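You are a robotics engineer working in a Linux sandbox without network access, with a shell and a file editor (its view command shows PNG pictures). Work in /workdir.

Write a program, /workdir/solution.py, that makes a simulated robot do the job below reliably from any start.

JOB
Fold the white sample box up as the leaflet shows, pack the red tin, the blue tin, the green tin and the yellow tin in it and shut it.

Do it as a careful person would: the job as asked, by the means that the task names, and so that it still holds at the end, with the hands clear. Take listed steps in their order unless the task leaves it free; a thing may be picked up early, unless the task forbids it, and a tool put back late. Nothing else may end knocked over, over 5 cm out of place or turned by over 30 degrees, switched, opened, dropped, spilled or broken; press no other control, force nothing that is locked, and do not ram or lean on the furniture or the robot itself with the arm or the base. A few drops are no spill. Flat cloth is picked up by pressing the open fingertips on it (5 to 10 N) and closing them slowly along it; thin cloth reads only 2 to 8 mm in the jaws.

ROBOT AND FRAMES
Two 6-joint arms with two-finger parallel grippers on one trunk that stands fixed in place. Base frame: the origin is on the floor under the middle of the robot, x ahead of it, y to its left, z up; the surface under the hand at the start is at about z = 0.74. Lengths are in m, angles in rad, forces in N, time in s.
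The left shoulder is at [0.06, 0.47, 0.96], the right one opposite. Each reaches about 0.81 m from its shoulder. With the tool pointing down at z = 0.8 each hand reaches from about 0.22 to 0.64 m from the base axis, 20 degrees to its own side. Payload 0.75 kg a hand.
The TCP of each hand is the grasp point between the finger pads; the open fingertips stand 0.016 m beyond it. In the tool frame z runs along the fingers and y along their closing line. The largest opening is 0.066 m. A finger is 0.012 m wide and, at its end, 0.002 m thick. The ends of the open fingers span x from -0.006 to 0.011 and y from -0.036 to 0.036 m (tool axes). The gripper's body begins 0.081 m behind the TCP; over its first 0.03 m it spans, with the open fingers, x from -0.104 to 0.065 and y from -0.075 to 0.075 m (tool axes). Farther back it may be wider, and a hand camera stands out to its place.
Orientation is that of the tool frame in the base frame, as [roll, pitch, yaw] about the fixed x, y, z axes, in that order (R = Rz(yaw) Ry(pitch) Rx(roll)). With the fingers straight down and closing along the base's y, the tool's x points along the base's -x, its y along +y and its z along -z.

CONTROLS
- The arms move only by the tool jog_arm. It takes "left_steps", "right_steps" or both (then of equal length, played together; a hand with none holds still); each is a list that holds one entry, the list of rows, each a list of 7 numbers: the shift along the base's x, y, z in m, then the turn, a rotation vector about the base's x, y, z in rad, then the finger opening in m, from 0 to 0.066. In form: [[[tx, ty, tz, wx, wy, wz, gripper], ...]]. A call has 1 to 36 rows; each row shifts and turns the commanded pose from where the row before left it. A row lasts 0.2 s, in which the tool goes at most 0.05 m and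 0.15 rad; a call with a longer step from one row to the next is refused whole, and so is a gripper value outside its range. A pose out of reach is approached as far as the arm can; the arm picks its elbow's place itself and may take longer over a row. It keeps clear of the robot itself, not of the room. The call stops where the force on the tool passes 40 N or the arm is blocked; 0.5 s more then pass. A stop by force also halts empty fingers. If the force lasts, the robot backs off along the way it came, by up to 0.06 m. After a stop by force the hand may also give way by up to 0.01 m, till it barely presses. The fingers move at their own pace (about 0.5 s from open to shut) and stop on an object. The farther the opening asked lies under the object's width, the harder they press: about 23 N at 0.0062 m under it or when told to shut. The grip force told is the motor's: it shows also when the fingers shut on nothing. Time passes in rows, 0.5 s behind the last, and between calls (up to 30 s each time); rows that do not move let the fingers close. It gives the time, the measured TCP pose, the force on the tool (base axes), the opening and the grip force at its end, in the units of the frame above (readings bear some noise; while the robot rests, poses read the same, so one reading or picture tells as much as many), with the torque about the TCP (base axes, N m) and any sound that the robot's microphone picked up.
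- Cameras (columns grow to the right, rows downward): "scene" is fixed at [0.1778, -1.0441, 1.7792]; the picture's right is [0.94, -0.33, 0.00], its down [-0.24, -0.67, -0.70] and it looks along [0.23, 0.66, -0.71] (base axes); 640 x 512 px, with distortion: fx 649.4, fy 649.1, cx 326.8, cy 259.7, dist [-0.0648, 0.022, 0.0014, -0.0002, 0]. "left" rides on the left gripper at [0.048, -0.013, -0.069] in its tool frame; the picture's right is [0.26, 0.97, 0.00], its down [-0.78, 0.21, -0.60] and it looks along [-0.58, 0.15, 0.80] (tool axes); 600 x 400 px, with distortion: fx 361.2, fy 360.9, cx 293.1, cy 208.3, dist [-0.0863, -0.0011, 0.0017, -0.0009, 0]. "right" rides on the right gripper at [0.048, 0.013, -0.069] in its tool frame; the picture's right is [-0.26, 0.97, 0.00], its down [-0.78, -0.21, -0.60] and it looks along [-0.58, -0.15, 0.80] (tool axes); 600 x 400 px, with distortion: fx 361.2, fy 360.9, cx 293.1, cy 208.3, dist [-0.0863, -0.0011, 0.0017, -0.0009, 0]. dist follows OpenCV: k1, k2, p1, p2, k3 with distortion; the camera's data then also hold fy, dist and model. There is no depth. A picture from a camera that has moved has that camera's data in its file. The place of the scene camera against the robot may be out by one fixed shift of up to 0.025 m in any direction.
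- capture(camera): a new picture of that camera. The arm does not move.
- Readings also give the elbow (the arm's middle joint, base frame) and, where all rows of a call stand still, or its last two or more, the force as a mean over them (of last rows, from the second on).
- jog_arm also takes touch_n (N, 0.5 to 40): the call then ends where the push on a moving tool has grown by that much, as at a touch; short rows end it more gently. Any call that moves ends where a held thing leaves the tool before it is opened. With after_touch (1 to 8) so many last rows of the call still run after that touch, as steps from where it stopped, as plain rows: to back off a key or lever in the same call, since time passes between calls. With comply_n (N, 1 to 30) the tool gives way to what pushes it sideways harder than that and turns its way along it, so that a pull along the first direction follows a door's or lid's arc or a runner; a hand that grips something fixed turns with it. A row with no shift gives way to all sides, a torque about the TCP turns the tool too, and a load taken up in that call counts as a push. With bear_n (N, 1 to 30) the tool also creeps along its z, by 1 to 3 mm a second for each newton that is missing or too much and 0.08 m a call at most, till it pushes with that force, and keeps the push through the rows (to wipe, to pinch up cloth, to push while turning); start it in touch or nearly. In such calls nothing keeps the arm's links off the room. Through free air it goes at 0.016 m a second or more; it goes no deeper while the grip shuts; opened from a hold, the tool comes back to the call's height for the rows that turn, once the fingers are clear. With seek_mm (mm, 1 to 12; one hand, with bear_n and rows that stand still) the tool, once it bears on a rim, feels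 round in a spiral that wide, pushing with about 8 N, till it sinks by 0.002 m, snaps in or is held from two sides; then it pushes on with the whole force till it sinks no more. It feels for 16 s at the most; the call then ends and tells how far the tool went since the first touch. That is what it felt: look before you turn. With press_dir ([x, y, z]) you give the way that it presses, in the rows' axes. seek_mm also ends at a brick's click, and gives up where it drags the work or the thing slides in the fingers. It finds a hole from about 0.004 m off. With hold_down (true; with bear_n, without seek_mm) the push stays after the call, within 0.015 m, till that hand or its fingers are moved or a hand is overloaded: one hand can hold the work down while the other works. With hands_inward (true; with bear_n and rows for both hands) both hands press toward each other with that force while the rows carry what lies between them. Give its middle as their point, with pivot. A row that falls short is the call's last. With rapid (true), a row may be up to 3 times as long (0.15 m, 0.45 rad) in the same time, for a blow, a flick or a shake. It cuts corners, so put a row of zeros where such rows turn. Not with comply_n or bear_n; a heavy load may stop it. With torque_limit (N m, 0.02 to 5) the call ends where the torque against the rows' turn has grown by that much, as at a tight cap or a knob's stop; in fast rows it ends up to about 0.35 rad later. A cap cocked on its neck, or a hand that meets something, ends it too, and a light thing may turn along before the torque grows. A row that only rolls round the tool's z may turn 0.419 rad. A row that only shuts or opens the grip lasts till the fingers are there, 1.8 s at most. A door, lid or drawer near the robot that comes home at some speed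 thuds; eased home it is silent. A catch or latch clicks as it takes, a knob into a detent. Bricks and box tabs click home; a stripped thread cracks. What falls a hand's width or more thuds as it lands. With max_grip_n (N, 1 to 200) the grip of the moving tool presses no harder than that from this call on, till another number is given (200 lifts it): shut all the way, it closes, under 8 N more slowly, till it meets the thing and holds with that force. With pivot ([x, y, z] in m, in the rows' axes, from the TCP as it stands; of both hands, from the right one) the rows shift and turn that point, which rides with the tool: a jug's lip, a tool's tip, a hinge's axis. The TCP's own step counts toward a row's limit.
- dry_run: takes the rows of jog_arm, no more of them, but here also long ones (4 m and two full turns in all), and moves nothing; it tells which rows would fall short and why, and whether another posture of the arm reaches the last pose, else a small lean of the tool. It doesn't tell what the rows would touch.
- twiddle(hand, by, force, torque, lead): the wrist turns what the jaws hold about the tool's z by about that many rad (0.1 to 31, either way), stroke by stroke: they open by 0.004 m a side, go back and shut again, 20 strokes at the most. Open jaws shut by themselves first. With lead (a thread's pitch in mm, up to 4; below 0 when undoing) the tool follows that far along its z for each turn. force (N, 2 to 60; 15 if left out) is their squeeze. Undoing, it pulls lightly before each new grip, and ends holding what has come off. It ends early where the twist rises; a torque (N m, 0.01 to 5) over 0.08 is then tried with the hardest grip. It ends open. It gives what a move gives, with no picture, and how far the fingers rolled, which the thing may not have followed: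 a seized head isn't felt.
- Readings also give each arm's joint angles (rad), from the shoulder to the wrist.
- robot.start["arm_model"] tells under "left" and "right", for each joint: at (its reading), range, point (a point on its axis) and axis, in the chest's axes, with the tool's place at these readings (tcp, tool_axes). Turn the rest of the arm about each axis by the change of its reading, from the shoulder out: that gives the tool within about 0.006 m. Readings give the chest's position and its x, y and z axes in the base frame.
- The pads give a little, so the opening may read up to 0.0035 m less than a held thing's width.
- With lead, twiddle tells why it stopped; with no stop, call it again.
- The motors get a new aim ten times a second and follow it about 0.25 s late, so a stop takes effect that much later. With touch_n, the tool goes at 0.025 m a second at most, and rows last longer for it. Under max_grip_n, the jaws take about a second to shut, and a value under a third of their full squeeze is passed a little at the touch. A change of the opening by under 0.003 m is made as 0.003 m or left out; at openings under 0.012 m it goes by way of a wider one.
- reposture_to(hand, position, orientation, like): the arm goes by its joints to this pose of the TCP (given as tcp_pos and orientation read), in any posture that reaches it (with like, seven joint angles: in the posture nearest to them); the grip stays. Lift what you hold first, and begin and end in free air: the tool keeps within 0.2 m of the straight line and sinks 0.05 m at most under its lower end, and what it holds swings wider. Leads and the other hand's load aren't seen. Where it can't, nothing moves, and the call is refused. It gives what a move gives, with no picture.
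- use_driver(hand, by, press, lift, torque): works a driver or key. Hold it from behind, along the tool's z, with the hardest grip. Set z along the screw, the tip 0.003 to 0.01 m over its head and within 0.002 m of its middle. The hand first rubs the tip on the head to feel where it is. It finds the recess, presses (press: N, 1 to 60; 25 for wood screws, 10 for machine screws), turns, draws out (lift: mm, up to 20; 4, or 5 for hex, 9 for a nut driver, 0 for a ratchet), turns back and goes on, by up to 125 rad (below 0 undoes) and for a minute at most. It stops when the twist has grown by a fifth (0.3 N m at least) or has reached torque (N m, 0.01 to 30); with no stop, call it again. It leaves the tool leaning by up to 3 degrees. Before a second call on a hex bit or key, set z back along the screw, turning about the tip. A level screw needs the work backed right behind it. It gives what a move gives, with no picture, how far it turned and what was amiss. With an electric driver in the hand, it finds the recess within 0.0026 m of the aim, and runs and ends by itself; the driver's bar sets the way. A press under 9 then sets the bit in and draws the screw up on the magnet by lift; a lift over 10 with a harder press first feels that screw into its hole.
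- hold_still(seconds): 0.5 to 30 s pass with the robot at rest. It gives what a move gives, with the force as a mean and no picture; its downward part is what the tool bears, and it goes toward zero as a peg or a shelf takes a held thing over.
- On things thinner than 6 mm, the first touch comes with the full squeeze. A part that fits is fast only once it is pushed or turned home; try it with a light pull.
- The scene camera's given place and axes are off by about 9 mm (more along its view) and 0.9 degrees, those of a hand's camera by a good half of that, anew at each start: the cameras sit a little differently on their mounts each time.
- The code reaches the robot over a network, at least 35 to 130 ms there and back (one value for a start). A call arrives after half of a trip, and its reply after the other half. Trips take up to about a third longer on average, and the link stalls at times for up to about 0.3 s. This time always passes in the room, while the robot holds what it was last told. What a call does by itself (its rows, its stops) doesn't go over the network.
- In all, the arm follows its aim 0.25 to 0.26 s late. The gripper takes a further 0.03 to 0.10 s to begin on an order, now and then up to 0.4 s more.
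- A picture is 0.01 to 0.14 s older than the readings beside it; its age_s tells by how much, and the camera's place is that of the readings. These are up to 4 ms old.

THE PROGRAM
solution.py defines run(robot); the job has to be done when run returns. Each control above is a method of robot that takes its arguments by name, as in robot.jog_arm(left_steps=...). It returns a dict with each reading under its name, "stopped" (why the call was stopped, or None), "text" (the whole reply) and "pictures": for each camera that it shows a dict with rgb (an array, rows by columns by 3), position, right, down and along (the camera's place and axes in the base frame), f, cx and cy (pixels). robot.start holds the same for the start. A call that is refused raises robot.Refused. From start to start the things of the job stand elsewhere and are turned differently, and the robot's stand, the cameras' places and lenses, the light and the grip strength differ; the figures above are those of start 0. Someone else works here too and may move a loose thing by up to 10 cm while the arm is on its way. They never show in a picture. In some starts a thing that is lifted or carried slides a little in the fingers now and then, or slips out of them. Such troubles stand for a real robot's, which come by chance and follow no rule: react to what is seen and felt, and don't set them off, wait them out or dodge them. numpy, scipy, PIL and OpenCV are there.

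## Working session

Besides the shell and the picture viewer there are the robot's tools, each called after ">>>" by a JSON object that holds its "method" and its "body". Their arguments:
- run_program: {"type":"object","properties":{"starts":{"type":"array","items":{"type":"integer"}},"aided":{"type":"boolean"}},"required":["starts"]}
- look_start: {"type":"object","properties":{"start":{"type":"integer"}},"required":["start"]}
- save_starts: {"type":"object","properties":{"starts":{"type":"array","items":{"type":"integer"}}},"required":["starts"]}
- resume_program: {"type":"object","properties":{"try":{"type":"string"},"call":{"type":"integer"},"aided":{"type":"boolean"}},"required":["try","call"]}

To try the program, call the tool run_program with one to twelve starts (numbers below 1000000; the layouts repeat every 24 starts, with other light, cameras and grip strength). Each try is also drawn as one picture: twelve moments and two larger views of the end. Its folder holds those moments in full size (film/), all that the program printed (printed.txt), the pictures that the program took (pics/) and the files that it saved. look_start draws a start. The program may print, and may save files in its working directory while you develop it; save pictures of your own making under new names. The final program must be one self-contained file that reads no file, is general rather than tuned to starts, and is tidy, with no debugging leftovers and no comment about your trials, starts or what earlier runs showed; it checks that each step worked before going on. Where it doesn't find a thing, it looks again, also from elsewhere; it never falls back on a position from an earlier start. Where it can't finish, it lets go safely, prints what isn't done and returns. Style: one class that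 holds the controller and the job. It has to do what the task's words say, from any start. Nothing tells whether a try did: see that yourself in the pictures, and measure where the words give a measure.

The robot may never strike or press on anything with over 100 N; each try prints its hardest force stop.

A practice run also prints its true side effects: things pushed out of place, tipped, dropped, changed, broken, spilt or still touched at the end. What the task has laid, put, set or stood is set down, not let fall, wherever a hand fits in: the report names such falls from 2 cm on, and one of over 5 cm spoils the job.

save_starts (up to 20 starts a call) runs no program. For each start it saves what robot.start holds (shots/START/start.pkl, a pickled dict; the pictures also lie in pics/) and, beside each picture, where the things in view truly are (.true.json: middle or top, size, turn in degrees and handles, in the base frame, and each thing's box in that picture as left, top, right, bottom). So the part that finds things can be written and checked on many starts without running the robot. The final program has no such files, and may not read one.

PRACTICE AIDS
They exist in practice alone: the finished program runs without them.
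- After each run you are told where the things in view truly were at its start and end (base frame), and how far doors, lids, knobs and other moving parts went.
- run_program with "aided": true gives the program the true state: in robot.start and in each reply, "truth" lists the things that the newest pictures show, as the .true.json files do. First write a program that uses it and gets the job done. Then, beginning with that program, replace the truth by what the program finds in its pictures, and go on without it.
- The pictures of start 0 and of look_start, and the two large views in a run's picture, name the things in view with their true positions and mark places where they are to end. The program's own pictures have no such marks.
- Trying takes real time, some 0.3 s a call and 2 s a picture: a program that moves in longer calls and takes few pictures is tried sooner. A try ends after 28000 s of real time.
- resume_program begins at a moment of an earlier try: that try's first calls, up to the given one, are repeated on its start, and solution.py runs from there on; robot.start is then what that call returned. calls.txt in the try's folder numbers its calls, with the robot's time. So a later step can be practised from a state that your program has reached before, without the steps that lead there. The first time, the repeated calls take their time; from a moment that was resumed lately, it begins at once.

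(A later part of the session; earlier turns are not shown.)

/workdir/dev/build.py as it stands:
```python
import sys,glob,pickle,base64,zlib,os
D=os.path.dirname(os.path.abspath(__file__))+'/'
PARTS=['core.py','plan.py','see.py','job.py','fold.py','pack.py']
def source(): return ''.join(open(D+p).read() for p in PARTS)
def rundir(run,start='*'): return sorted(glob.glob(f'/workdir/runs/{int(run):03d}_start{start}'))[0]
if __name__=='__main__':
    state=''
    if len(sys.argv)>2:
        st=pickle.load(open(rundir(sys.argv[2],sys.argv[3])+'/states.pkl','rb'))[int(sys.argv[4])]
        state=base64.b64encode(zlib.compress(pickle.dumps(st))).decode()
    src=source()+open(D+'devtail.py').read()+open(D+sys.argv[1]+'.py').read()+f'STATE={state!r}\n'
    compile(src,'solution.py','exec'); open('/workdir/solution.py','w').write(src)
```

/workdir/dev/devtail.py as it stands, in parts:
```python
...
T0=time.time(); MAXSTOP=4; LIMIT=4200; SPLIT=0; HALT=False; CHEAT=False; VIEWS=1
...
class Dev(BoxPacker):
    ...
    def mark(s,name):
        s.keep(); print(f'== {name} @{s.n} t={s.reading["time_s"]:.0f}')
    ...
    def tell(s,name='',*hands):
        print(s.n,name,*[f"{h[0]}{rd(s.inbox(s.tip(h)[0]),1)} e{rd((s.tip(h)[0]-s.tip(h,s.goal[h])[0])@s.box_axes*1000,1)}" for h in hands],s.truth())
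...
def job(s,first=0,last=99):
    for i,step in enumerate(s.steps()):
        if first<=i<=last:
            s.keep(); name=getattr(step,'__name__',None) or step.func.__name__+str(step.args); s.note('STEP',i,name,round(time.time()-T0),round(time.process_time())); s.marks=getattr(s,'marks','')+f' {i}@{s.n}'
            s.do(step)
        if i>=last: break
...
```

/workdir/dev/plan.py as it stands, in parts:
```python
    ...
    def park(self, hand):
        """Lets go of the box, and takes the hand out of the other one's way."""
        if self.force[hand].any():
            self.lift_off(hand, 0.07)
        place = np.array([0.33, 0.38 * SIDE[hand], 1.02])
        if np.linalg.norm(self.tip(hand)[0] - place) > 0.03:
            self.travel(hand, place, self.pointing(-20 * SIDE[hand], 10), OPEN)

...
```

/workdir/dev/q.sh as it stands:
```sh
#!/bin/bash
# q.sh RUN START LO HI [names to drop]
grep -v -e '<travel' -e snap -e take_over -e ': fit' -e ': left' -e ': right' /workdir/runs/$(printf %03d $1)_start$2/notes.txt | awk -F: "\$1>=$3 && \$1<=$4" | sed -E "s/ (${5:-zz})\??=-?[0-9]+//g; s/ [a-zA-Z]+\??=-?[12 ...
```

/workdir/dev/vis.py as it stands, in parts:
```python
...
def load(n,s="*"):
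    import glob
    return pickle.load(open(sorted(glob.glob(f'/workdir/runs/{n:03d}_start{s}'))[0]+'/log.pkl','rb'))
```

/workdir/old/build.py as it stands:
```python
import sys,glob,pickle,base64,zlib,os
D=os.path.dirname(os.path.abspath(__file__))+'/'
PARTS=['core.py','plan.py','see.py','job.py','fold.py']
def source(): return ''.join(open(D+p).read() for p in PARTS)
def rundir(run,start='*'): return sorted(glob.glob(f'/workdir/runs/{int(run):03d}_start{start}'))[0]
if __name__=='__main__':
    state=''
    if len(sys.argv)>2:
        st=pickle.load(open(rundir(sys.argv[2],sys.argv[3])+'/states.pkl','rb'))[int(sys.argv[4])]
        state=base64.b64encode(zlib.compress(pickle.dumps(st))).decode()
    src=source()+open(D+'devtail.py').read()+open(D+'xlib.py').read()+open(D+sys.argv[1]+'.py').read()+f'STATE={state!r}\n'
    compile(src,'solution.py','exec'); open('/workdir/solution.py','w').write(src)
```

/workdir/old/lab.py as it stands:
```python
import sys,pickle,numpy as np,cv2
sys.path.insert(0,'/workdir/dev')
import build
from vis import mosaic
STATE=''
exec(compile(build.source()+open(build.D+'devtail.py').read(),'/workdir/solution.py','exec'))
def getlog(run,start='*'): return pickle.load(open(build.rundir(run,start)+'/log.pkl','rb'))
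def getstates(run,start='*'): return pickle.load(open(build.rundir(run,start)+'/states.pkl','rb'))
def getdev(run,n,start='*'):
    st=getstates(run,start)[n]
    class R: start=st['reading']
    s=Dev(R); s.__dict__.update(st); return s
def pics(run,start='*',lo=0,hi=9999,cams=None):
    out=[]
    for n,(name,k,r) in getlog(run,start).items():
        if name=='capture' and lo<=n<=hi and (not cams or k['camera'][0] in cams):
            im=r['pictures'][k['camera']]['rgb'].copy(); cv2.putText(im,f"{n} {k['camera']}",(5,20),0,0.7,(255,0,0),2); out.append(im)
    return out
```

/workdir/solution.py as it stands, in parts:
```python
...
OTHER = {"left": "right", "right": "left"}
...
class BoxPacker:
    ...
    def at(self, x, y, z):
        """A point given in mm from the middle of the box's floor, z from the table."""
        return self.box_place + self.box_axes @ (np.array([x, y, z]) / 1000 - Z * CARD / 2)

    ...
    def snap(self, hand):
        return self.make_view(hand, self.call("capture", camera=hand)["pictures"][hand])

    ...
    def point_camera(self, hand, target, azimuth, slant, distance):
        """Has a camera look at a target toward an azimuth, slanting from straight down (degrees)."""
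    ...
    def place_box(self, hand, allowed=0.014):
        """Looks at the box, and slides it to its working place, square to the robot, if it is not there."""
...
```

View /workdir/v/a.png

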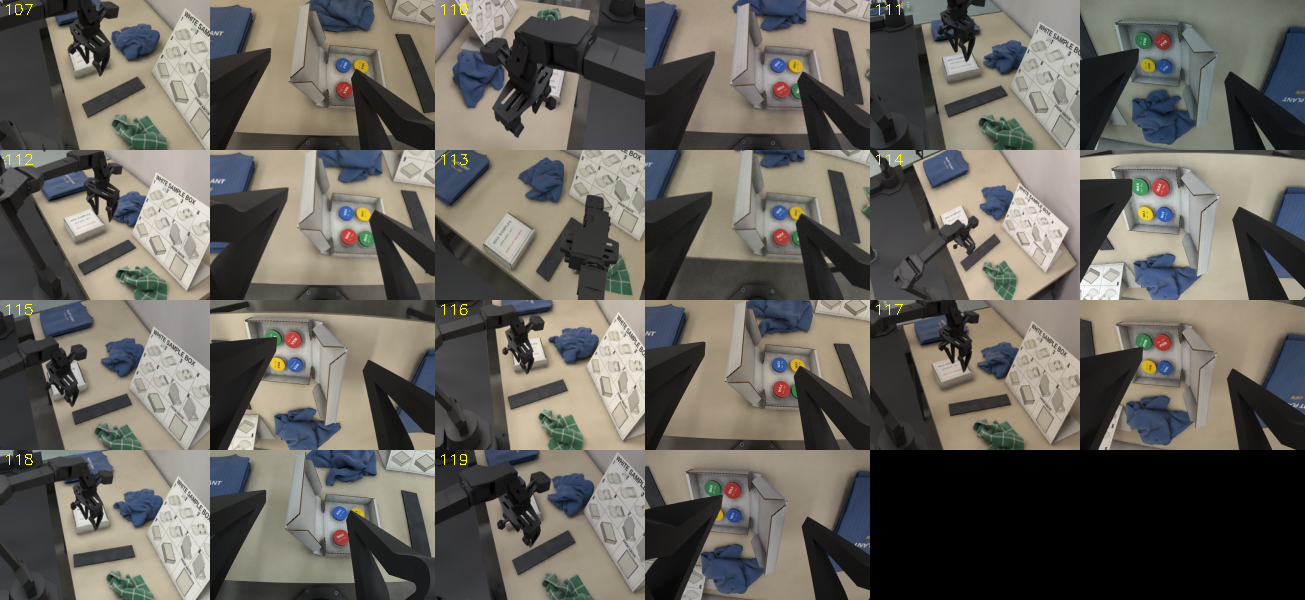

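>>> {"method": "look_start", "body": {"start": 26}}

```text
time_s: 0.0
left_tcp_pos: [0.2902, 0.0015, 1.037]
left_orientation: [3.128, -0.007, 3.14]
left_wrist_force: [0.5, -1.9, 0.2]
left_wrist_torque: [0.03, 0.0, -0.02]
left_grip_width: 0.0659
left_gripper_force: 0.0
left_joint angles: [1.114, 0.691, 0.0, 0.599, 0.0, 1.869, 1.112]
left_elbow: [0.1649, 0.2569, 1.1531]
right_tcp_pos: [0.3848, -0.3328, 0.9698]
right_orientation: [-3.14, -0.007, -3.14]
right_wrist_force: [-0.4, -1.0, -0.3]
right_wrist_torque: [0.03, 0.01, 0.0]
right_grip_width: 0.0659
right_gripper_force: 0.1
right_joint angles: [0.398, 0.026, 0.0, 1.843, 0.002, 1.279, 0.394]
right_elbow: [0.1221, -0.4441, 1.2581]
chest position: [-0.0001, 0.0001, 0.96]
chest axes: [[1.0, 0.0, 0.0], [0.0, 1.0, 0.0], [0.0, 0.0, 1.0]]
pictures: runs/080_start26/pics/000_scene.png, runs/080_start26/pics/000_right.png, runs/080_start26/pics/000_left.png
```

```bash
cd /workdir && python3 - <<'E'
import cv2,numpy as np,json
a=cv2.imread('shots/2/pics/000_scene.png'); b=cv2.imread('shots/2/pics/000_left.png'); c=cv2.imread('shots/2/pics/000_right.png')
print(a.shape)
cv2.imwrite('v/a.png',np.vstack([np.hstack([a[56:456,20:620],b]),np.hstack([c,0*c])]))
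for cam in ('scene','left','right'):
    j=json.load(open(f'shots/2/pics/000_{cam}.true.json')); j=j if isinstance(j,list) else j.get('things',j)
    for t in j:
        if 'shirt' in t['name'] or t['name']=='white sample box' or 'right' in t['name']: print(cam,{k:v for k,v in t.items() if k in('name','centre','yaw','tilt','now','corners','size')})
E
cat runs/051_start2/printed.txt | cut -c1-200 | head -30; dev/q.sh 51 2 28 175 | grep -v refit | cut -c1-160 | head -70
```

```text
(512, 640, 3)
scene {'name': 'white sample box', 'centre': [0.471, -0.059, 0.745], 'size': [0.183, 0.163, 0.003], 'yaw': -4.0, 'tilt': 2}
left {'name': 'white sample box', 'centre': [0.471, -0.059, 0.745], 'size': [0.183, 0.163, 0.003], 'yaw': -4.0, 'tilt': 2}
right {'name': 'white sample box', 'centre': [0.471, -0.059, 0.745], 'size': [0.183, 0.163, 0.003], 'yaw': -4.0, 'tilt': 2}
71 STOP row 5 (left hand): the force on the tool passed i
117 STOP row 5 (left hand): the force on the tool passed i
238 STOP row 4 (left hand): the force on the tool passed i
454 PERC d[-1, -1] 0.1 beR=-20/-8 wL=5/1
554 heard click, click
560 PERC d[-1, -1] 0.1 *front=77/89 *inner=199/268
676 right hand out of reach, approached as far as the arm can row 3 (row 3: the arm is stretched; short by 0.017 m and 0.017 rad)
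677 right hand out of reach, approached as far as the arm can row 2 (row 2: the arm is stretched; short by 0.002 m and 0.07 rad)
678 right hand out of reach, approached as far as the arm can row 7 (row 7: the arm is stretched; short by 0.002 m and 0.087 rad)
682 right hand out of reach, approached as far as the arm can row 20 (row 20: joint 6 at its end (1 is at the shoulder); short by 0.003 m and 0.052 rad)
687 right hand out of reach, approached as far as the arm can row 23 (row 23: joint 2 at its end (1 is at the shoulder); short by 0.005 m and 0.07 rad)
689 right hand out of reach, approached as far as the arm can row 31 (row 31: joint 6 at its end (1 is at the shoulder); short by 0.006 m and 0.105 rad)
695 right hand out of reach, approached as far as the arm can row 3 (row 3: joint 4 at its end (1 is at the shoulder); short by 0.008 m and 0.052 rad)
697 right hand out of reach, approached as far as the arm can row 19 (row 19: joint 2, 6 at its end (1 is at the shoulder); short by 0.004 m and 0.07 rad)
699 right hand out of reach, approached as far as the arm can row 3 (row 3: joint 6 at its end (1 is at the shoulder); short by 0.002 m and 0.07 rad)
700 right hand out of reach, approached as far as the arm can row 8 (row 8: joint 6 at its end (1 is at the shoulder); short by 0.002 m and 0.07 rad)
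702 right hand out of reach, approached as far as the arm can row 1 (row 1: joint 6 at its end (1 is at the shoulder); short by 0.009 m and 0.052 rad)
705 right hand out of reach, approached as far as the arm can row 3 (row 3: joint 2 at its end (1 is at the shoulder); short by 0.022 m and 0.017 rad)
706 LETGO the green tin was not found []
707 right hand out of reach, approached as far as the arm can row 3 (row 3: joint 2 at its end (1 is at the shoulder); short by 0.009 m and 0.035 rad)
708 right hand out of reach, approached as far as the arm can row 2 (row 2: joint 2 at its end (1 is at the shoulder); short by 0.008 m and 0.035 rad)
712 right hand out of reach, approached as far as the arm can row 13 (row 13: joint 6 at its end (1 is at the shoulder); short by 0.021 m and 0.087 rad)
713 right hand out of reach, approached as far as the arm can row 7 (row 7: joint 4 at its end (1 is at the shoulder); short by 0.025 m and 0.087 rad)
717 right hand out of reach, approached as far as the arm can row 5 (row 5: joint 6 at its end (1 is at the shoulder); short by 0.009 m and 0.052 rad)
719 right hand out of reach, approached as far as the arm can row 7 (row 7: joint 4, 5 at its end (1 is at the shoulder); short by 0.003 m and 0.017 rad)
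723 right hand out of reach, approached as far as the arm can row 6 (row 6: joint 6 at its end (1 is at the shoulder); short by 0.01 m and 0.07 rad)
725 right hand out of reach, approached as far as the arm can row 6 (row 6: joint 4, 5 at its end (1 is at the shoulder); short by 0.004 m and 0.017 rad)
733 right hand out of reach, approached as far as the arm can row 5 (row 5: joint 6 at its end (1 is at the shoulder); short by 0.015 m and 0.087 rad)
735 right hand out of reach, approached as far as the arm can row 6 (row 6: joint 4, 5 at its end (1 is at the shoulder); short by 0.011 m and 0.07 rad)
741 right hand out of reach, approached as far as the arm can row 4 (row 4: joint 6 at its end (1 is at the shoulder); short by 0.007 m and 0.035 rad)
31: calib True 13
31: gauge (array([-0.0155, -0.0031, -0.0039]), np.float64(-0.009635394127154764), array([ 0.471 , -0.0588,  0.7454]))
31: STEP 1 lay_out 92 9
34: tins [('red', [-16, -2]), ('blue', [-16, -3]), ('green', [-18, -4]), ('yellow', [-20, -5])]
34: STEP 2 bring_blank 105 9
41: l[-90, 312, 3] e[1, 2, -59] g0 F14 r[-66, 29, 1] e[1, -2, -61] g0 F17 box [410, -6, 742] y-1 sR=3 <slide_blank
42: l[-91, 311, 61] e[0, 0, 0] g0 F9 r[-68, 33, 58] e[-1, 1, -3] g0 F9 box [412, -7, 742] y-2 <slide_blank
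53: cloth 2835 83 -14 [518, 50, 743]
58: r[-51, 51, 4] e[-1, 1, 2] g0 F15 box [412, -8, 742] y-2 <hold
59: r[-51, 52, 2] e[-1, 2, 0] g0 F30 box [412, -7, 742] y-2 sR=3 <hold
63: l[149, 66, 6] e[-1, 0, -2] g6 F21 r[-51, 51, 3] e[0, 3, 1] g0 F24 box [412, -6, 741] y-2 sR=4 <pull_cloth
64: l[155, 73, 10] e[-4, -1, -4] g6 F20 r[-51, 51, 3] e[0, 3, 1] g0 F22 box [413, -6, 742] y-2 sR=6 <pull_cloth
65: l[164, 60, 10] e[-2, 2, -3] g6 F28 r[-48, 50, 3] e[2, 2, 1] g0 F24 box [413, -9, 741] y-5 sR=6 <pull_cloth
66: l[165, 66, 8] e[-8, -8, -5] g6 F23 r[-48, 51, 3] e[2, 3, 1] g0 F22 box [415, -8, 742] y-4 sR=5 <pull_cloth
67: l[170, 57, 9] e[-5, -2, -4] g6 F34 r[-45, 50, 4] e[6, 2, 1] g0 F20 box [416, -11, 742] y-6 sR=5 <pull_cloth
68: l[171, 65, 6] e[-8, -9, -7] g6 F28 r[-45, 50, 4] e[5, 2, 1] g0 F20 box [418, -9, 742] y-4 sR=4 <pull_cloth
69: l[177, 57, 9] e[-5, -2, -4] g6 F38 r[-42, 49, 4] e[8, 1, 1] g0 F22 box [419, -12, 742] y-6 sR=5 <pull_cloth
70: l[177, 65, 4] e[-9, -11, -9] g6 F33 r[-43, 49, 3] e[7, 1, 0] g0 F19 box [422, -9, 742] y-4 sR=3 <pull_cloth
71: l[178, 53, 8] e[-9, -6, -5] g6 F3 r[-40, 48, 4] e[10, 0, 2] g0 F2 box [424, -13, 743] y-6 t1 sR=3 <pull_cloth
74: l[154, 61, 49] e[0, -1, 0] g18 F23 r[-41, 48, 3] e[9, 0, 1] g0 F19 box [430, -14, 742] y-7 sR=3 <back_off
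76: r[-52, 48, 70] e[-2, 0, -3] g0 F8 box [427, -9, 745] y-2 t2 <lift_off
85: cloth 2894 32 -12 [534, 50, 743]
91: l[-34, 268, 61] e[-2, 1, -1] g0 F10 r[-13, -133, 59] e[0, 1, -3] g0 F9 box [429, 12, 744] y4 t1 <slide_blank
97: l[-10, 251, 60] e[-1, 1, -2] g0 F9 r[-32, -151, 59] e[-1, 1, -3] g0 F8 box [421, 7, 744] y3 t1 <slide_blank
102: r[-49, 52, 4] e[1, 2, 2] g0 F12 box [432, 17, 743] y10 t1 <hold
103: r[-49, 52, 2] e[1, 2, 0] g0 F20 box [432, 17, 742] y10 t1 <hold
107: l[151, 59, 7] e[0, 1, -1] g5 F20 r[-56, 47, 2] e[2, 2, 0] g0 F21 box [434, 21, 742] y13 sR=4 <pull_cloth
108: l[165, 68, 16] e[3, 3, 2] g5 F9 r[-56, 47, 2] e[2, 2, 0] g0 F20 box [434, 22, 742] y13 sR=4 <pull_cloth
109: l[173, 50, 15] e[2, 4, 2] g5 F25 r[-55, 46, 2] e[2, 1, 0] g0 F20 box [433, 16, 741] y10 sR=4 <pull_cloth
110: l[181, 59, 12] e[-4, -1, -1] g5 F21 r[-55, 46, 2] e[3, 1, 0] g0 F22 box [432, 16, 742] y9 sR=4 <pull_cloth
111: l[185, 44, 14] e[-3, 0, 0] g4 F30 r[-54, 45, 2] e[4, 0, 0] g0 F22 box [432, 11, 742] y5 sR=4 <pull_cloth
112: l[188, 50, 12] e[-10, -8, -2] g4 F24 r[-53, 45, 2] e[4, 0, 0] g0 F21 box [432, 10, 742] y5 sR=4 <pull_cloth
113: l[190, 39, 14] e[-7, -3, 1] g4 F36 r[-53, 44, 2] e[5, -1, 0] g0 F22 box [432, 8, 742] y3 sR=4 <pull_cloth
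114: l[191, 45, 13] e[-12, -12, -1] g4 F26 r[-53, 44, 2] e[5, -1, 0] g0 F19 box [432, 8, 742] y3 sR=4 <pull_cloth
115: l[193, 36, 14] e[-8, -6, 0] g4 F39 r[-53, 44, 2] e[5, -1, 0] g0 F22 box [432, 6, 742] y2 sR=4 <pull_cloth
116: l[193, 43, 13] e[-14, -13, -1] g4 F25 r[-53, 44, 2] e[5, -1, 0] g0 F22 box [433, 7, 742] y2 sR=4 <pull_cloth
117: l[191, 33, 13] e[-11, -8, -1] g4 F13 r[-52, 44, 3] e[6, -1, 1] g0 F2 box [437, 6, 742] y1 t1 <pull_cloth
120: l[171, 42, 56] e[1, 1, 0] g16 F22 r[-53, 44, 2] e[5, -1, 0] g0 F18 box [446, 8, 742] y1 <back_off
122: r[-59, 46, 69] e[-1, 1, -4] g0 F7 box [444, 23, 742] y7 <lift_off
131: cloth 3014 82 -10 [542, 102, 743]
137: l[-4, 235, 1] e[1, 1, -61] g0 F6 r[-60, -165, 9] e[-2, -1, -53] g0 F13 box [408, -4, 743] y0 <slide_blank
138: l[-4, 233, 61] e[1, -1, -1] g0 F9 r[-60, -164, 60] e[-2, 0, -2] g0 F9 box [428, 28, 743] y10 t1 <slide_blank
144: l[37, 232, 3] e[1, 1, -60] g0 F13 r[-70, -160, 1] e[0, -2, -60] g0 F11 box [422, 4, 744] y4 t1 <slide_blank
145: l[37, 232, 61] e[2, 1, -1] g0 F9 r[-72, -157, 59] e[-2, 0, -3] g0 F9 box [425, 5, 744] y5 t1 <slide_blank
151: l[-1, 257, 62] e[0, 1, 0] g0 F9 r[-31, -145, 59] e[-2, 0, -3] g0 F9 box [417, 3, 743] y3 t1 <slide_blank
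156: r[-50, 51, 4] e[0, 1, 2] g0 F14 box [406, -12, 743] y-5 t1 beR=-4 <hold
157: r[-50, 51, 2] e[0, 1, 0] g0 F22 box [405, -12, 742] y-6 sR=4 <hold
161: l[151, 62, 9] e[0, 1, 1] g3 F23 r[-46, 58, 3] e[0, 2, 0] g0 F22 box [406, -11, 741] y-5 sR=4 <pull_cloth
162: l[165, 74, 18] e[5, 4, 5] g3 F8 r[-46, 58, 3] e[0, 2, 0] g0 F23 box [406, -11, 741] y-5 sR=4 <pull_cloth
163: l[181, 60, 18] e[4, 4, 5] g3 F27 r[-46, 58, 3] e[0, 2, 0] g0 F21 box [406, -11, 742] y-5 sR=8 <pull_cloth
164: l[197, 78, 22] e[7, 4, 8] g3 F28 r[-46, 58, 2] e[0, 2, 0] g0 F23 box [406, -11, 741] y-5 sR=4 <pull_cloth
165: l[216, 66, 20] e[7, 7, 7] g3 F26 r[-46, 58, 3] e[0, 2, 0] g0 F21 box [405, -11, 741] y-5 beR=3 sR=4 <pull_cloth
166: l[217, 67, 91] e[1, 2, 0] g66 F8 r[-46, 58, 3] e[0, 2, 0] g0 F22 box [405, -11, 742] y-5 sR=4 <pull_cloth
168: r[-46, 56, 69] e[0, 0, -3] g0 F9 box [407, -10, 743] y-3 t1 <lift_off
```

View /workdir/v/a.png

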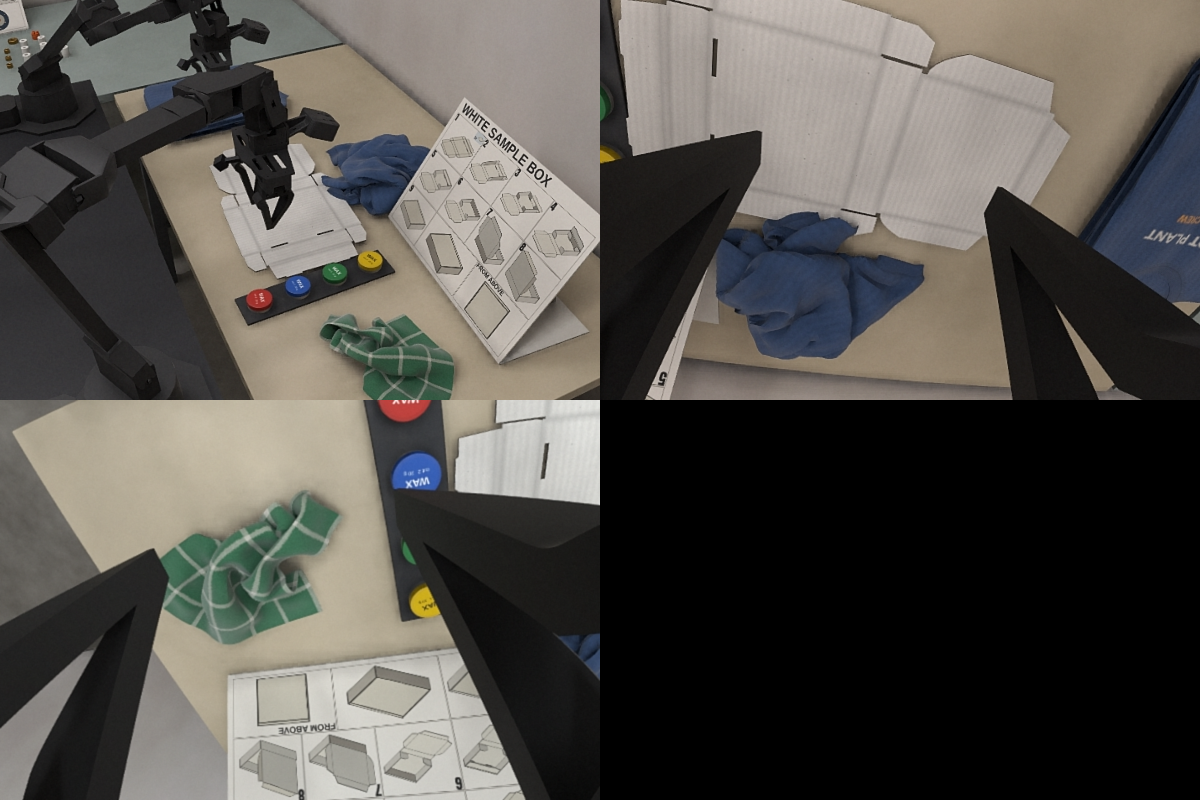

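View /workdir/runs/051_start2/film.png

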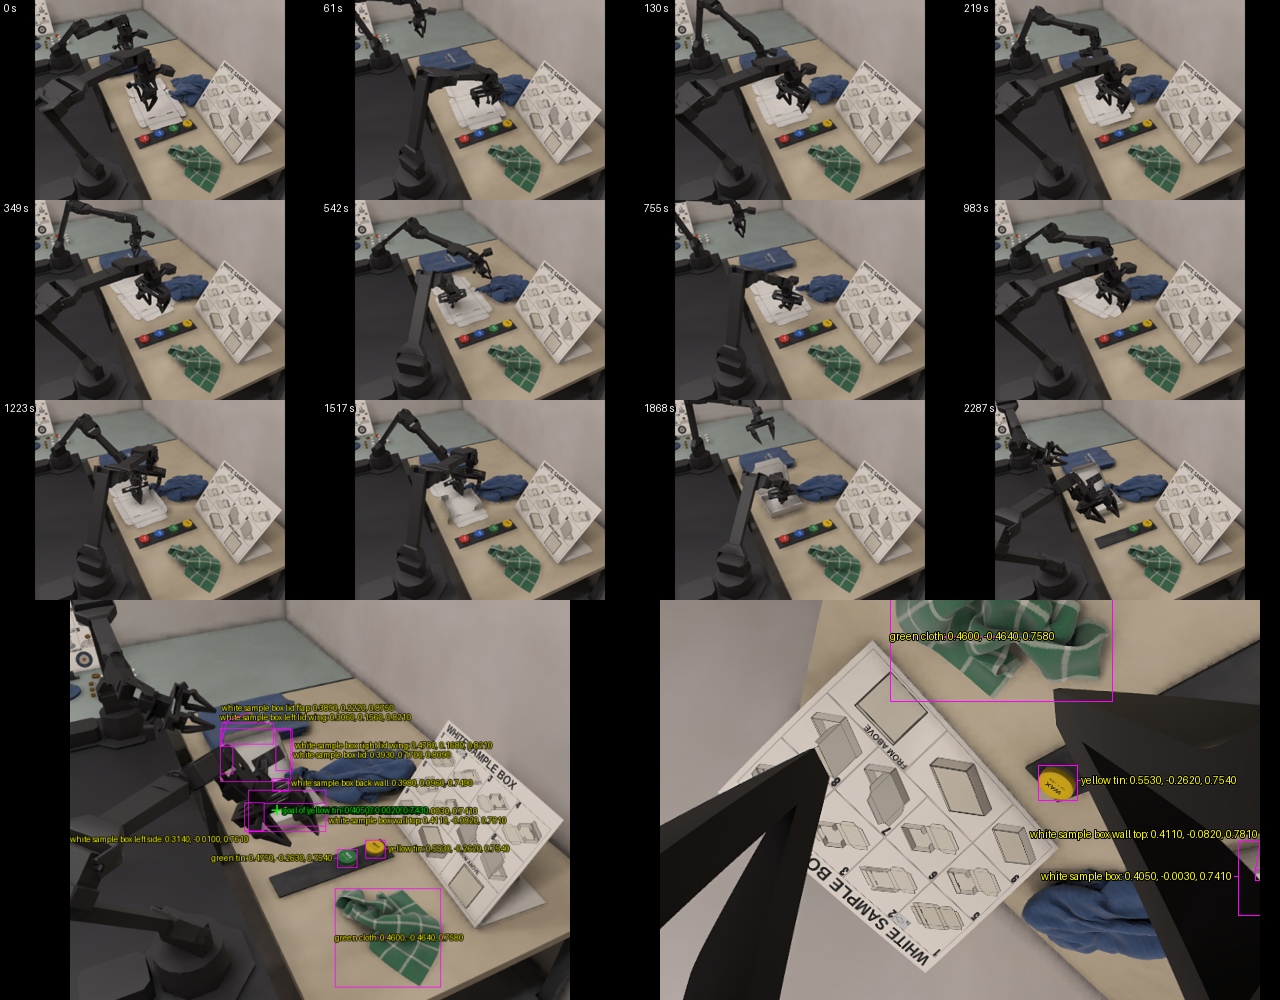

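```bash
cd /workdir && cat dev/plan.py && cat dev/show.py && cat > dev/xe.py <<'E'
def close(s,hand="left"):
    s.park(OTHER[hand])
    for az,sl,d in ((-10,20,.17),(-90,45,.17),(-130,60,.2),(-60,65,.2)):
        try:
            s.point_camera(hand,s.at(122,65,3),az,sl,d); s.snap(hand); print(s.n,'snap',az,sl)
        except Hemmed: print('hemmed',az,sl)
def exp(s):
    global LIMIT; LIMIT=2400
    job(s,0,1); close(s); print('real',time.time()-T0); s.mark('before')
    s.place_box("left",0.009); s.tell(); print('real',time.time()-T0)
    close(s); print('real',time.time()-T0)
E
python3 dev/build.py xe
```

```text
    # ------------------------------------------------------------------ keeping clear

    def hand_distance(self, points, pose, opening):
        """Least distances of points from a hand's fingers and from its body."""
        local = (points - pose[0]) @ pose[1]
        x, y, back = np.abs(local[:, 0]), np.abs(local[:, 1]) - opening / 2, -local[:, 2]
        fingers = np.max([-back, back - 0.09, 0.936 * (x - 0.005 - 0.377 * back), x - 0.03,
                          0.92 * (y - 0.002 - 0.42 * back), y - 0.028, -y], axis=0)
        beyond = np.abs(local[:, None] - BODY[:, 0]) - BODY[:, 1]
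        body = np.linalg.norm(np.maximum(beyond, 0), axis=2) + np.minimum(beyond.max(2), 0)
        return fingers.min(), body.min()

    @staticmethod
    def hand_points(pose, opening):
        """Points spread over a hand's fingers and over its body."""
        fingers = [[a * (0.005 + 0.377 * back), b * (opening / 2 + 0.002 + 0.4 * back), -back]
                   for back in (0, 0.02, 0.04, 0.065) for a in (-1, 1) for b in (-1, 1)]
        grid = np.stack(np.meshgrid(np.linspace(-1, 1, 5), np.linspace(-1, 1, 5), (-1, 0, 1)), -1).reshape(-1, 1, 3)
        body = (BODY[:, 0] + grid * BODY[:, 1]).reshape(-1, 3)
        return pose[0] + fingers @ pose[1].T, pose[0] + body @ pose[1].T

    def card_points(self, moving=None):
        """Points on the box's edges and faces, but for a panel that is being moved and those that it carries."""
        origins, axes = self.panels()
        keep = ~self.carries[self.names.index(moving), self.card_panel] if moving else slice(None)
        panel = self.card_panel[keep]
        return origins[panel] + np.einsum("nij,nj->ni", axes[panel], self.card_point[keep])

    def arm_gap(self, q, grip):
        """Distance between the two arms, for joint angles and openings by hand."""
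        poses = {hand: self.tip(hand, q[hand]) for hand in HANDS}
        forearms = {hand: np.linspace(*self.links(hand, q[hand])[:2], 9) for hand in HANDS}
        gaps = [np.linalg.norm(forearms["left"][:, None] - forearms["right"], axis=2).min() - 0.08]
        for hand, other in OTHER.items():
            points = np.vstack(self.hand_points(poses[other], grip[other]))
            gaps += [*self.hand_distance(points, poses[hand], grip[hand]),
                     min(self.hand_distance(forearms[other], poses[hand], grip[hand])) - 0.04]
        return min(gaps)

    def room_gap(self, points):
        """Distance of points from the table, the cloths around the work, the robot's stand and the leaflet."""
        x, y, z = points.T
        cloths = np.maximum(np.minimum(0.32 - np.abs(y), np.maximum(0.57 - x, -0.17 - y)), z - 0.79)
        return min((z - TABLE).min(), cloths.min(), np.maximum(x - 0.178, z - 0.86).min(),
                   np.max([0.82 * (self.leaflet_foot - x + 0.7 * (z - TABLE)), y + 0.12, z - 1.01], axis=0).min())

    def free_gap(self, hand, q, grip, card):
        """How far a hand that is on its way stays from all else."""
        pose = self.tip(hand, q)
        other = OTHER[hand]
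        return min(*self.hand_distance(card, pose, grip), self.room_gap(np.vstack(self.hand_points(pose, grip))),
                   self.arm_gap({hand: q, other: self.joints(other)}, {hand: grip, other: self.grip[other]}) - 0.005)

    def ease(self, hand, place, axes, grip, card):
        """The least room, in m, that the joints and the hand's body have at a pose for work."""
        q, other = self.joints_for(hand, place, axes), OTHER[hand]
        room = 0.15 * self.joint_room(q)
        if room < 0:
            return room
        return min(room, self.room_gap(self.hand_points((place, axes), grip)[1]),
                   self.hand_distance(card, (place, axes), grip)[1],
                   self.arm_gap({hand: q, other: self.joints(other)}, {hand: grip, other: self.grip[other]}))

    def around(self, azimuth, tilt, spread=(40, 15)):
        """Tool axes near a wish (degrees, in the box's axes), the nearest first."""
        steps = [np.arange(-(reach // size), reach // size + 1) * size for reach, size in zip(spread, (10, 5))]
        changes = sorted(itertools.product(*steps), key=lambda change: np.hypot(change[0] / 10, change[1] / 5))
        return [self.turn(Z * self.box_yaw()) @ self.pointing(azimuth + a, tilt + t) for a, t in changes]

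    def choose(self, hand, wishes, path, moving=None, enough=0.012):
        """The first of the wished tool axes, or its half turn, that leaves the hand room all along path(axes)."""
        card, best = self.card_points(moving), (0.0, None)
        for wish in wishes:
            for axes in (wish, wish * [-1, -1, 1]):
                room = np.inf
                for pose in path(axes):
                    room = min(room, self.ease(hand, *pose[:3], card))
                    if room <= best[0]:
                        break
                else:
                    best = (room, axes)
            if best[0] > enough:
                break
        if best[1] is None:
            raise Hemmed(f"the {hand} hand has no room for its work")
        return best[1]

    def route(self, hand, end, grip):
        """Joint-angle stations of a free way to the joint angles end."""
        start, card, wide = self.goal[hand], self.card_points(), max(grip, self.grip[hand])

        def raised(q, height, back):
            place, axes = self.tip(hand, q)
            place, outward = place + max(height - place[2], 0) * Z, self.unit((place - SHOULDER[hand]) * [1, 1, 0])
            for nearer in np.arange(back, back + 0.15, 0.005):
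                up = self.joints_for(hand, place - nearer * outward, axes)
                if up[2] > min(q[2], BENT) - 0.05:
                    break
            return np.clip(up, JOINT_LOW, JOINT_HIGH)

        enough = min(0.025, *(self.free_gap(hand, q, wide, card) - 0.003 for q in (start, end)))
        best = (-np.inf, None)
        for height, back in ((0.82, 0), (0.87, 0), (0.87, 0.08), (0.93, 0), (0.93, 0.16), (1.0, 0.05), (1.02, 0.2)):
            stations = [raised(start, height, 0), raised(start, height, back), raised(end, height, back),
                        raised(end, height, 0), end]
            gap = min(self.free_gap(hand, q, wide, card) for a, b in zip([start] + stations, stations)
                      for q in np.linspace(a, b, int(np.abs((b - a) * [3, 3, 2, 1, 1, 0.7]).max() / 0.1) + 2)[1:])
            if gap > best[0]:
                best = (gap, stations)
            if gap >= enough:
                break
        if best[0] < min(enough, 0.003):
            raise Hemmed(f"no free way for the {hand} hand")
        return [b for a, b in zip([start] + best[1], best[1]) if np.abs(b - a).max() > 1e-4] or [end]

    def travel(self, hand, place, axes, grip=None):
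        """Takes a hand through free air to a pose."""
        grip = self.grip[hand] if grip is None else grip
        end = self.joints_for(hand, place, axes)
        if self.joint_room(end) < -0.02:
            raise Hemmed(f"a place is out of the {hand} hand's reach")
        self.drive({hand: self.swing(hand, self.route(hand, end, grip), grip)}, rest=1)

    def park(self, hand):
        """Lets go of the box, and takes the hand out of the other one's way."""
        if self.force[hand].any():
            self.lift_off(hand, 0.07)
        place = np.array([0.33, 0.38 * SIDE[hand], 1.02])
        if np.linalg.norm(self.tip(hand)[0] - place) > 0.03:
            self.travel(hand, place, self.pointing(-20 * SIDE[hand], 10), OPEN)

    def clear(self):
        for hand in sorted(HANDS, key=lambda hand: (self.force[hand].any(), -SIDE[hand] * self.tip(hand)[0][1])):
            self.park(hand)
import sys; sys.path.insert(0,'/workdir/dev')
from lab import *
a=sys.argv[1:]
run,_,st=a[0].partition('_')
P=pics(run,st or '*',int(a[1]) if len(a)>1 else 0,int(a[2]) if len(a)>2 else 9999,a[3] if len(a)>3 else None)
n=int(a[4]) if len(a)>4 else 3
mosaic(P,min(n,len(P)),'/workdir/v/a.png',float(a[5]) if len(a)>5 else 1)
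```

>>> {"method": "run_program", "body": {"starts": [26], "aided": true}}

```text
start 26: the program ran to its end; ended at 170 s after 59 calls; force stops 0; side effects: none; picture: runs/081_start26/film.png
truly, at the start (base frame, m): white sample box middle [0.471, -0.059, 0.745], turned -4.0 degrees; red tin middle [0.319, -0.265, 0.754], turned -101.0 degrees; white sample box inside top [0.471, -0.057, 0.747], turned -4.0 degrees; blue tin middle [0.397, -0.264, 0.754], turned -92.0 degrees; green tin middle [0.475, -0.263, 0.754], turned -83.0 degrees; yellow tin middle [0.553, -0.262, 0.754], turned -74.0 degrees; tin carrier middle [0.436, -0.264, 0.743], turned -89.0 degrees; green cloth middle [0.46, -0.464, 0.758], its own corners [[0.438, -0.356, 0.741], [0.443, -0.473, 0.745], [0.451, -0.629, 0.741], [0.55, -0.395, 0.741]], 38% lying open; white sample box inner wall middle [0.46, -0.205, 0.746], turned to 0.3 degrees (shut 90.0, open 0.0); white sample box wall top middle [0.462, -0.183, 0.746], turned to 0.4 degrees (shut 90.0, open 0.0); white sample box left front ear middle [0.353, -0.153, 0.742], turned to 0.6 degrees (shut 90.0, open 0.0); white sample box front wall middle [0.464, -0.16, 0.745], turned to 0.8 degrees (shut 90.0, open 0.0); white sample box left side middle [0.36, -0.051, 0.742], turned to 0.0 degrees (shut 90.0, open 0.0); white sample box left back ear middle [0.368, 0.05, 0.743], turned to -0.0 degrees (shut 90.0, open 0.0); white sample box right front ear middle [0.574, -0.169, 0.748], turned to -0.0 degrees (shut 90.0, open 0.0); white sample box left lid wing middle [0.385, 0.148, 0.742], turned to 0.1 degrees (shut 90.0, open 0.0)
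truly, at the end (base frame, m): white sample box middle [0.411, -0.009, 0.743], turned -3.0 degrees; red tin middle [0.319, -0.265, 0.754], turned -101.0 degrees; white sample box inside top [0.411, -0.007, 0.744], turned -3.0 degrees; blue tin middle [0.397, -0.264, 0.754], turned -92.0 degrees; green tin middle [0.475, -0.263, 0.754], turned -83.0 degrees; yellow tin middle [0.553, -0.262, 0.754], turned -74.0 degrees; white sample box right lid wing middle [0.523, 0.186, 0.743], turned to 0.3 degrees (shut 90.0, open 0.0); white sample box right back ear middle [0.527, 0.086, 0.746], turned to 1.0 degrees (shut 90.0, open 0.0); white sample box lid middle [0.421, 0.188, 0.743], turned to -0.0 degrees (shut 90.0, open 0.0); white sample box back wall middle [0.416, 0.093, 0.744], turned to -1.3 degrees (shut 90.0, open 0.0); white sample box lid flap middle [0.426, 0.28, 0.742], turned to 0.9 degrees (shut 90.0, open 0.0); white sample box right side middle [0.522, -0.014, 0.744], turned to 1.6 degrees (shut 90.0, open 0.0); white sample box left side middle [0.3, -0.003, 0.743], turned to 0.2 degrees (shut 90.0, open 0.0); blue work t-shirt middle [0.693, -0.003, 0.772], its own corners (two of the hem, then the upper outer ends) [[0.78, -0.004, 0.741], [0.535, 0.018, 0.748], [0.555, 0.082, 0.741], [0.706, 0.036, 0.741]], the middle of its top edge [0.662, 0.099, 0.743], 16% lying open; white sample box right front ear middle [0.516, -0.117, 0.743], turned to 0.7 degrees (shut 90.0, open 0.0); white sample box front wall middle [0.405, -0.11, 0.742], turned to 0.6 degrees (shut 90.0, open 0.0)
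truly, parts that move: white sample box inner wall turns from 90 (shut) to 0 (open) degrees: 0.3 at the start, 0.3 to 1 on the way, 1 at the end; white sample box wall top turns from 90 (shut) to 0 (open) degrees: 0.4 at the start, 0.4 to 0.9 on the way, 0.9 at the end; white sample box left front ear turns from 90 (shut) to 0 (open) degrees: 0.6 at the start, 0.6 to 0.7 on the way, 0.7 at the end; white sample box front wall turns from 90 (shut) to 0 (open) degrees: 0.8 at the start, 0.4 to 0.8 on the way, 0.6 at the end; white sample box left side turns from 90 (shut) to 0 (open) degrees: 0 at the start, 0 to 0.2 on the way, 0.2 at the end; white sample box left back ear turns from 90 (shut) to 0 (open) degrees: -0 at the start, -0 to -0 on the way, -0 at the end; white sample box right front ear turns from 90 (shut) to 0 (open) degrees: -0 at the start, -0 to 0.7 on the way, 0.7 at the end; white sample box left lid wing turns from 90 (shut) to 0 (open) degrees: 0.1 at the start, 0.1 to 1.2 on the way, 1.2 at the end
38 snap -10 20
40 snap -90 45
  why (joints, room, card, arm): [146, -7, -66, 138, 21, 69, 48, 131, 339] at [0, 0, 0, 0, 0, 0, 0, 0, 0]
  why (joints, room, card, arm): [155, -21, -68, 79, 20, 97, -105, 49, 369] at [0, 0, 0, 0, 0, 0, 0, 0, 0]
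hemmed -130 60
42 snap -60 65
real 99.3259916305542
== before @42 t=113
53  box [411, -9, 743] y-3 t1 inner?=1 wL=1 back=-1 beR=1 sR=2
real 436.3467974662781
55 snap -10 20
57 snap -90 45
  why (joints, room, card, arm): [148, -7, -31, 138, 20, 68, 47, 133, 330] at [0, 0, 0, 0, 0, 0, 0, 0, 0]
  why (joints, room, card, arm): [158, -23, -36, 80, 17, 99, -103, 52, 376] at [0, 0, 0, 0, 0, 0, 0, 0, 0]
hemmed -130 60
59 snap -60 65
real 450.3559510707855
 0@0 1@31
59  box [411, -9, 743] y-3 t1 inner?=1 wL=1 back=-1 beR=1 sR=2
== end @59 t=170
```

```bash
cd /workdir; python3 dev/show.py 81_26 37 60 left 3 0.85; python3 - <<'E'
import pickle
L=pickle.load(open('/workdir/runs/081_start26/log.pkl','rb'))
last=None
for n,(nm,k,r) in L.items():
    for t in r.get('truth',[]):
        if 'work t' in t['name']:
            s=str({k:v for k,v in t.items() if k not in('name','box')})
            if s!=last: print(n,s[:330]); last=s
E
```

```text
7 {'centre': [0.716, -0.02, 0.772], 'corners': [[0.687, -0.139, 0.766], [0.83, 0.044, 0.748], [0.681, 0.149, 0.742], [0.583, -0.012, 0.752]], 'top_z': 0.824, 'own_corners': [[0.788, 0.0, 0.741], [0.583, -0.012, 0.752], [0.615, 0.03, 0.742], [0.711, 0.027, 0.741]], 'lies_open': 0.14, 'neck': [0.655, 0.078, 0.742]}
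54 {'centre': [0.693, -0.003, 0.772], 'corners': [[0.594, -0.108, 0.757], [0.818, -0.032, 0.774], [0.694, 0.163, 0.741], [0.521, 0.071, 0.742]], 'top_z': 0.827, 'own_corners': [[0.78, -0.004, 0.741], [0.535, 0.018, 0.748], [0.555, 0.082, 0.741], [0.706, 0.036, 0.741]], 'lies_open': 0.16, 'neck': [0.662, 0.099, 0.743]}
```

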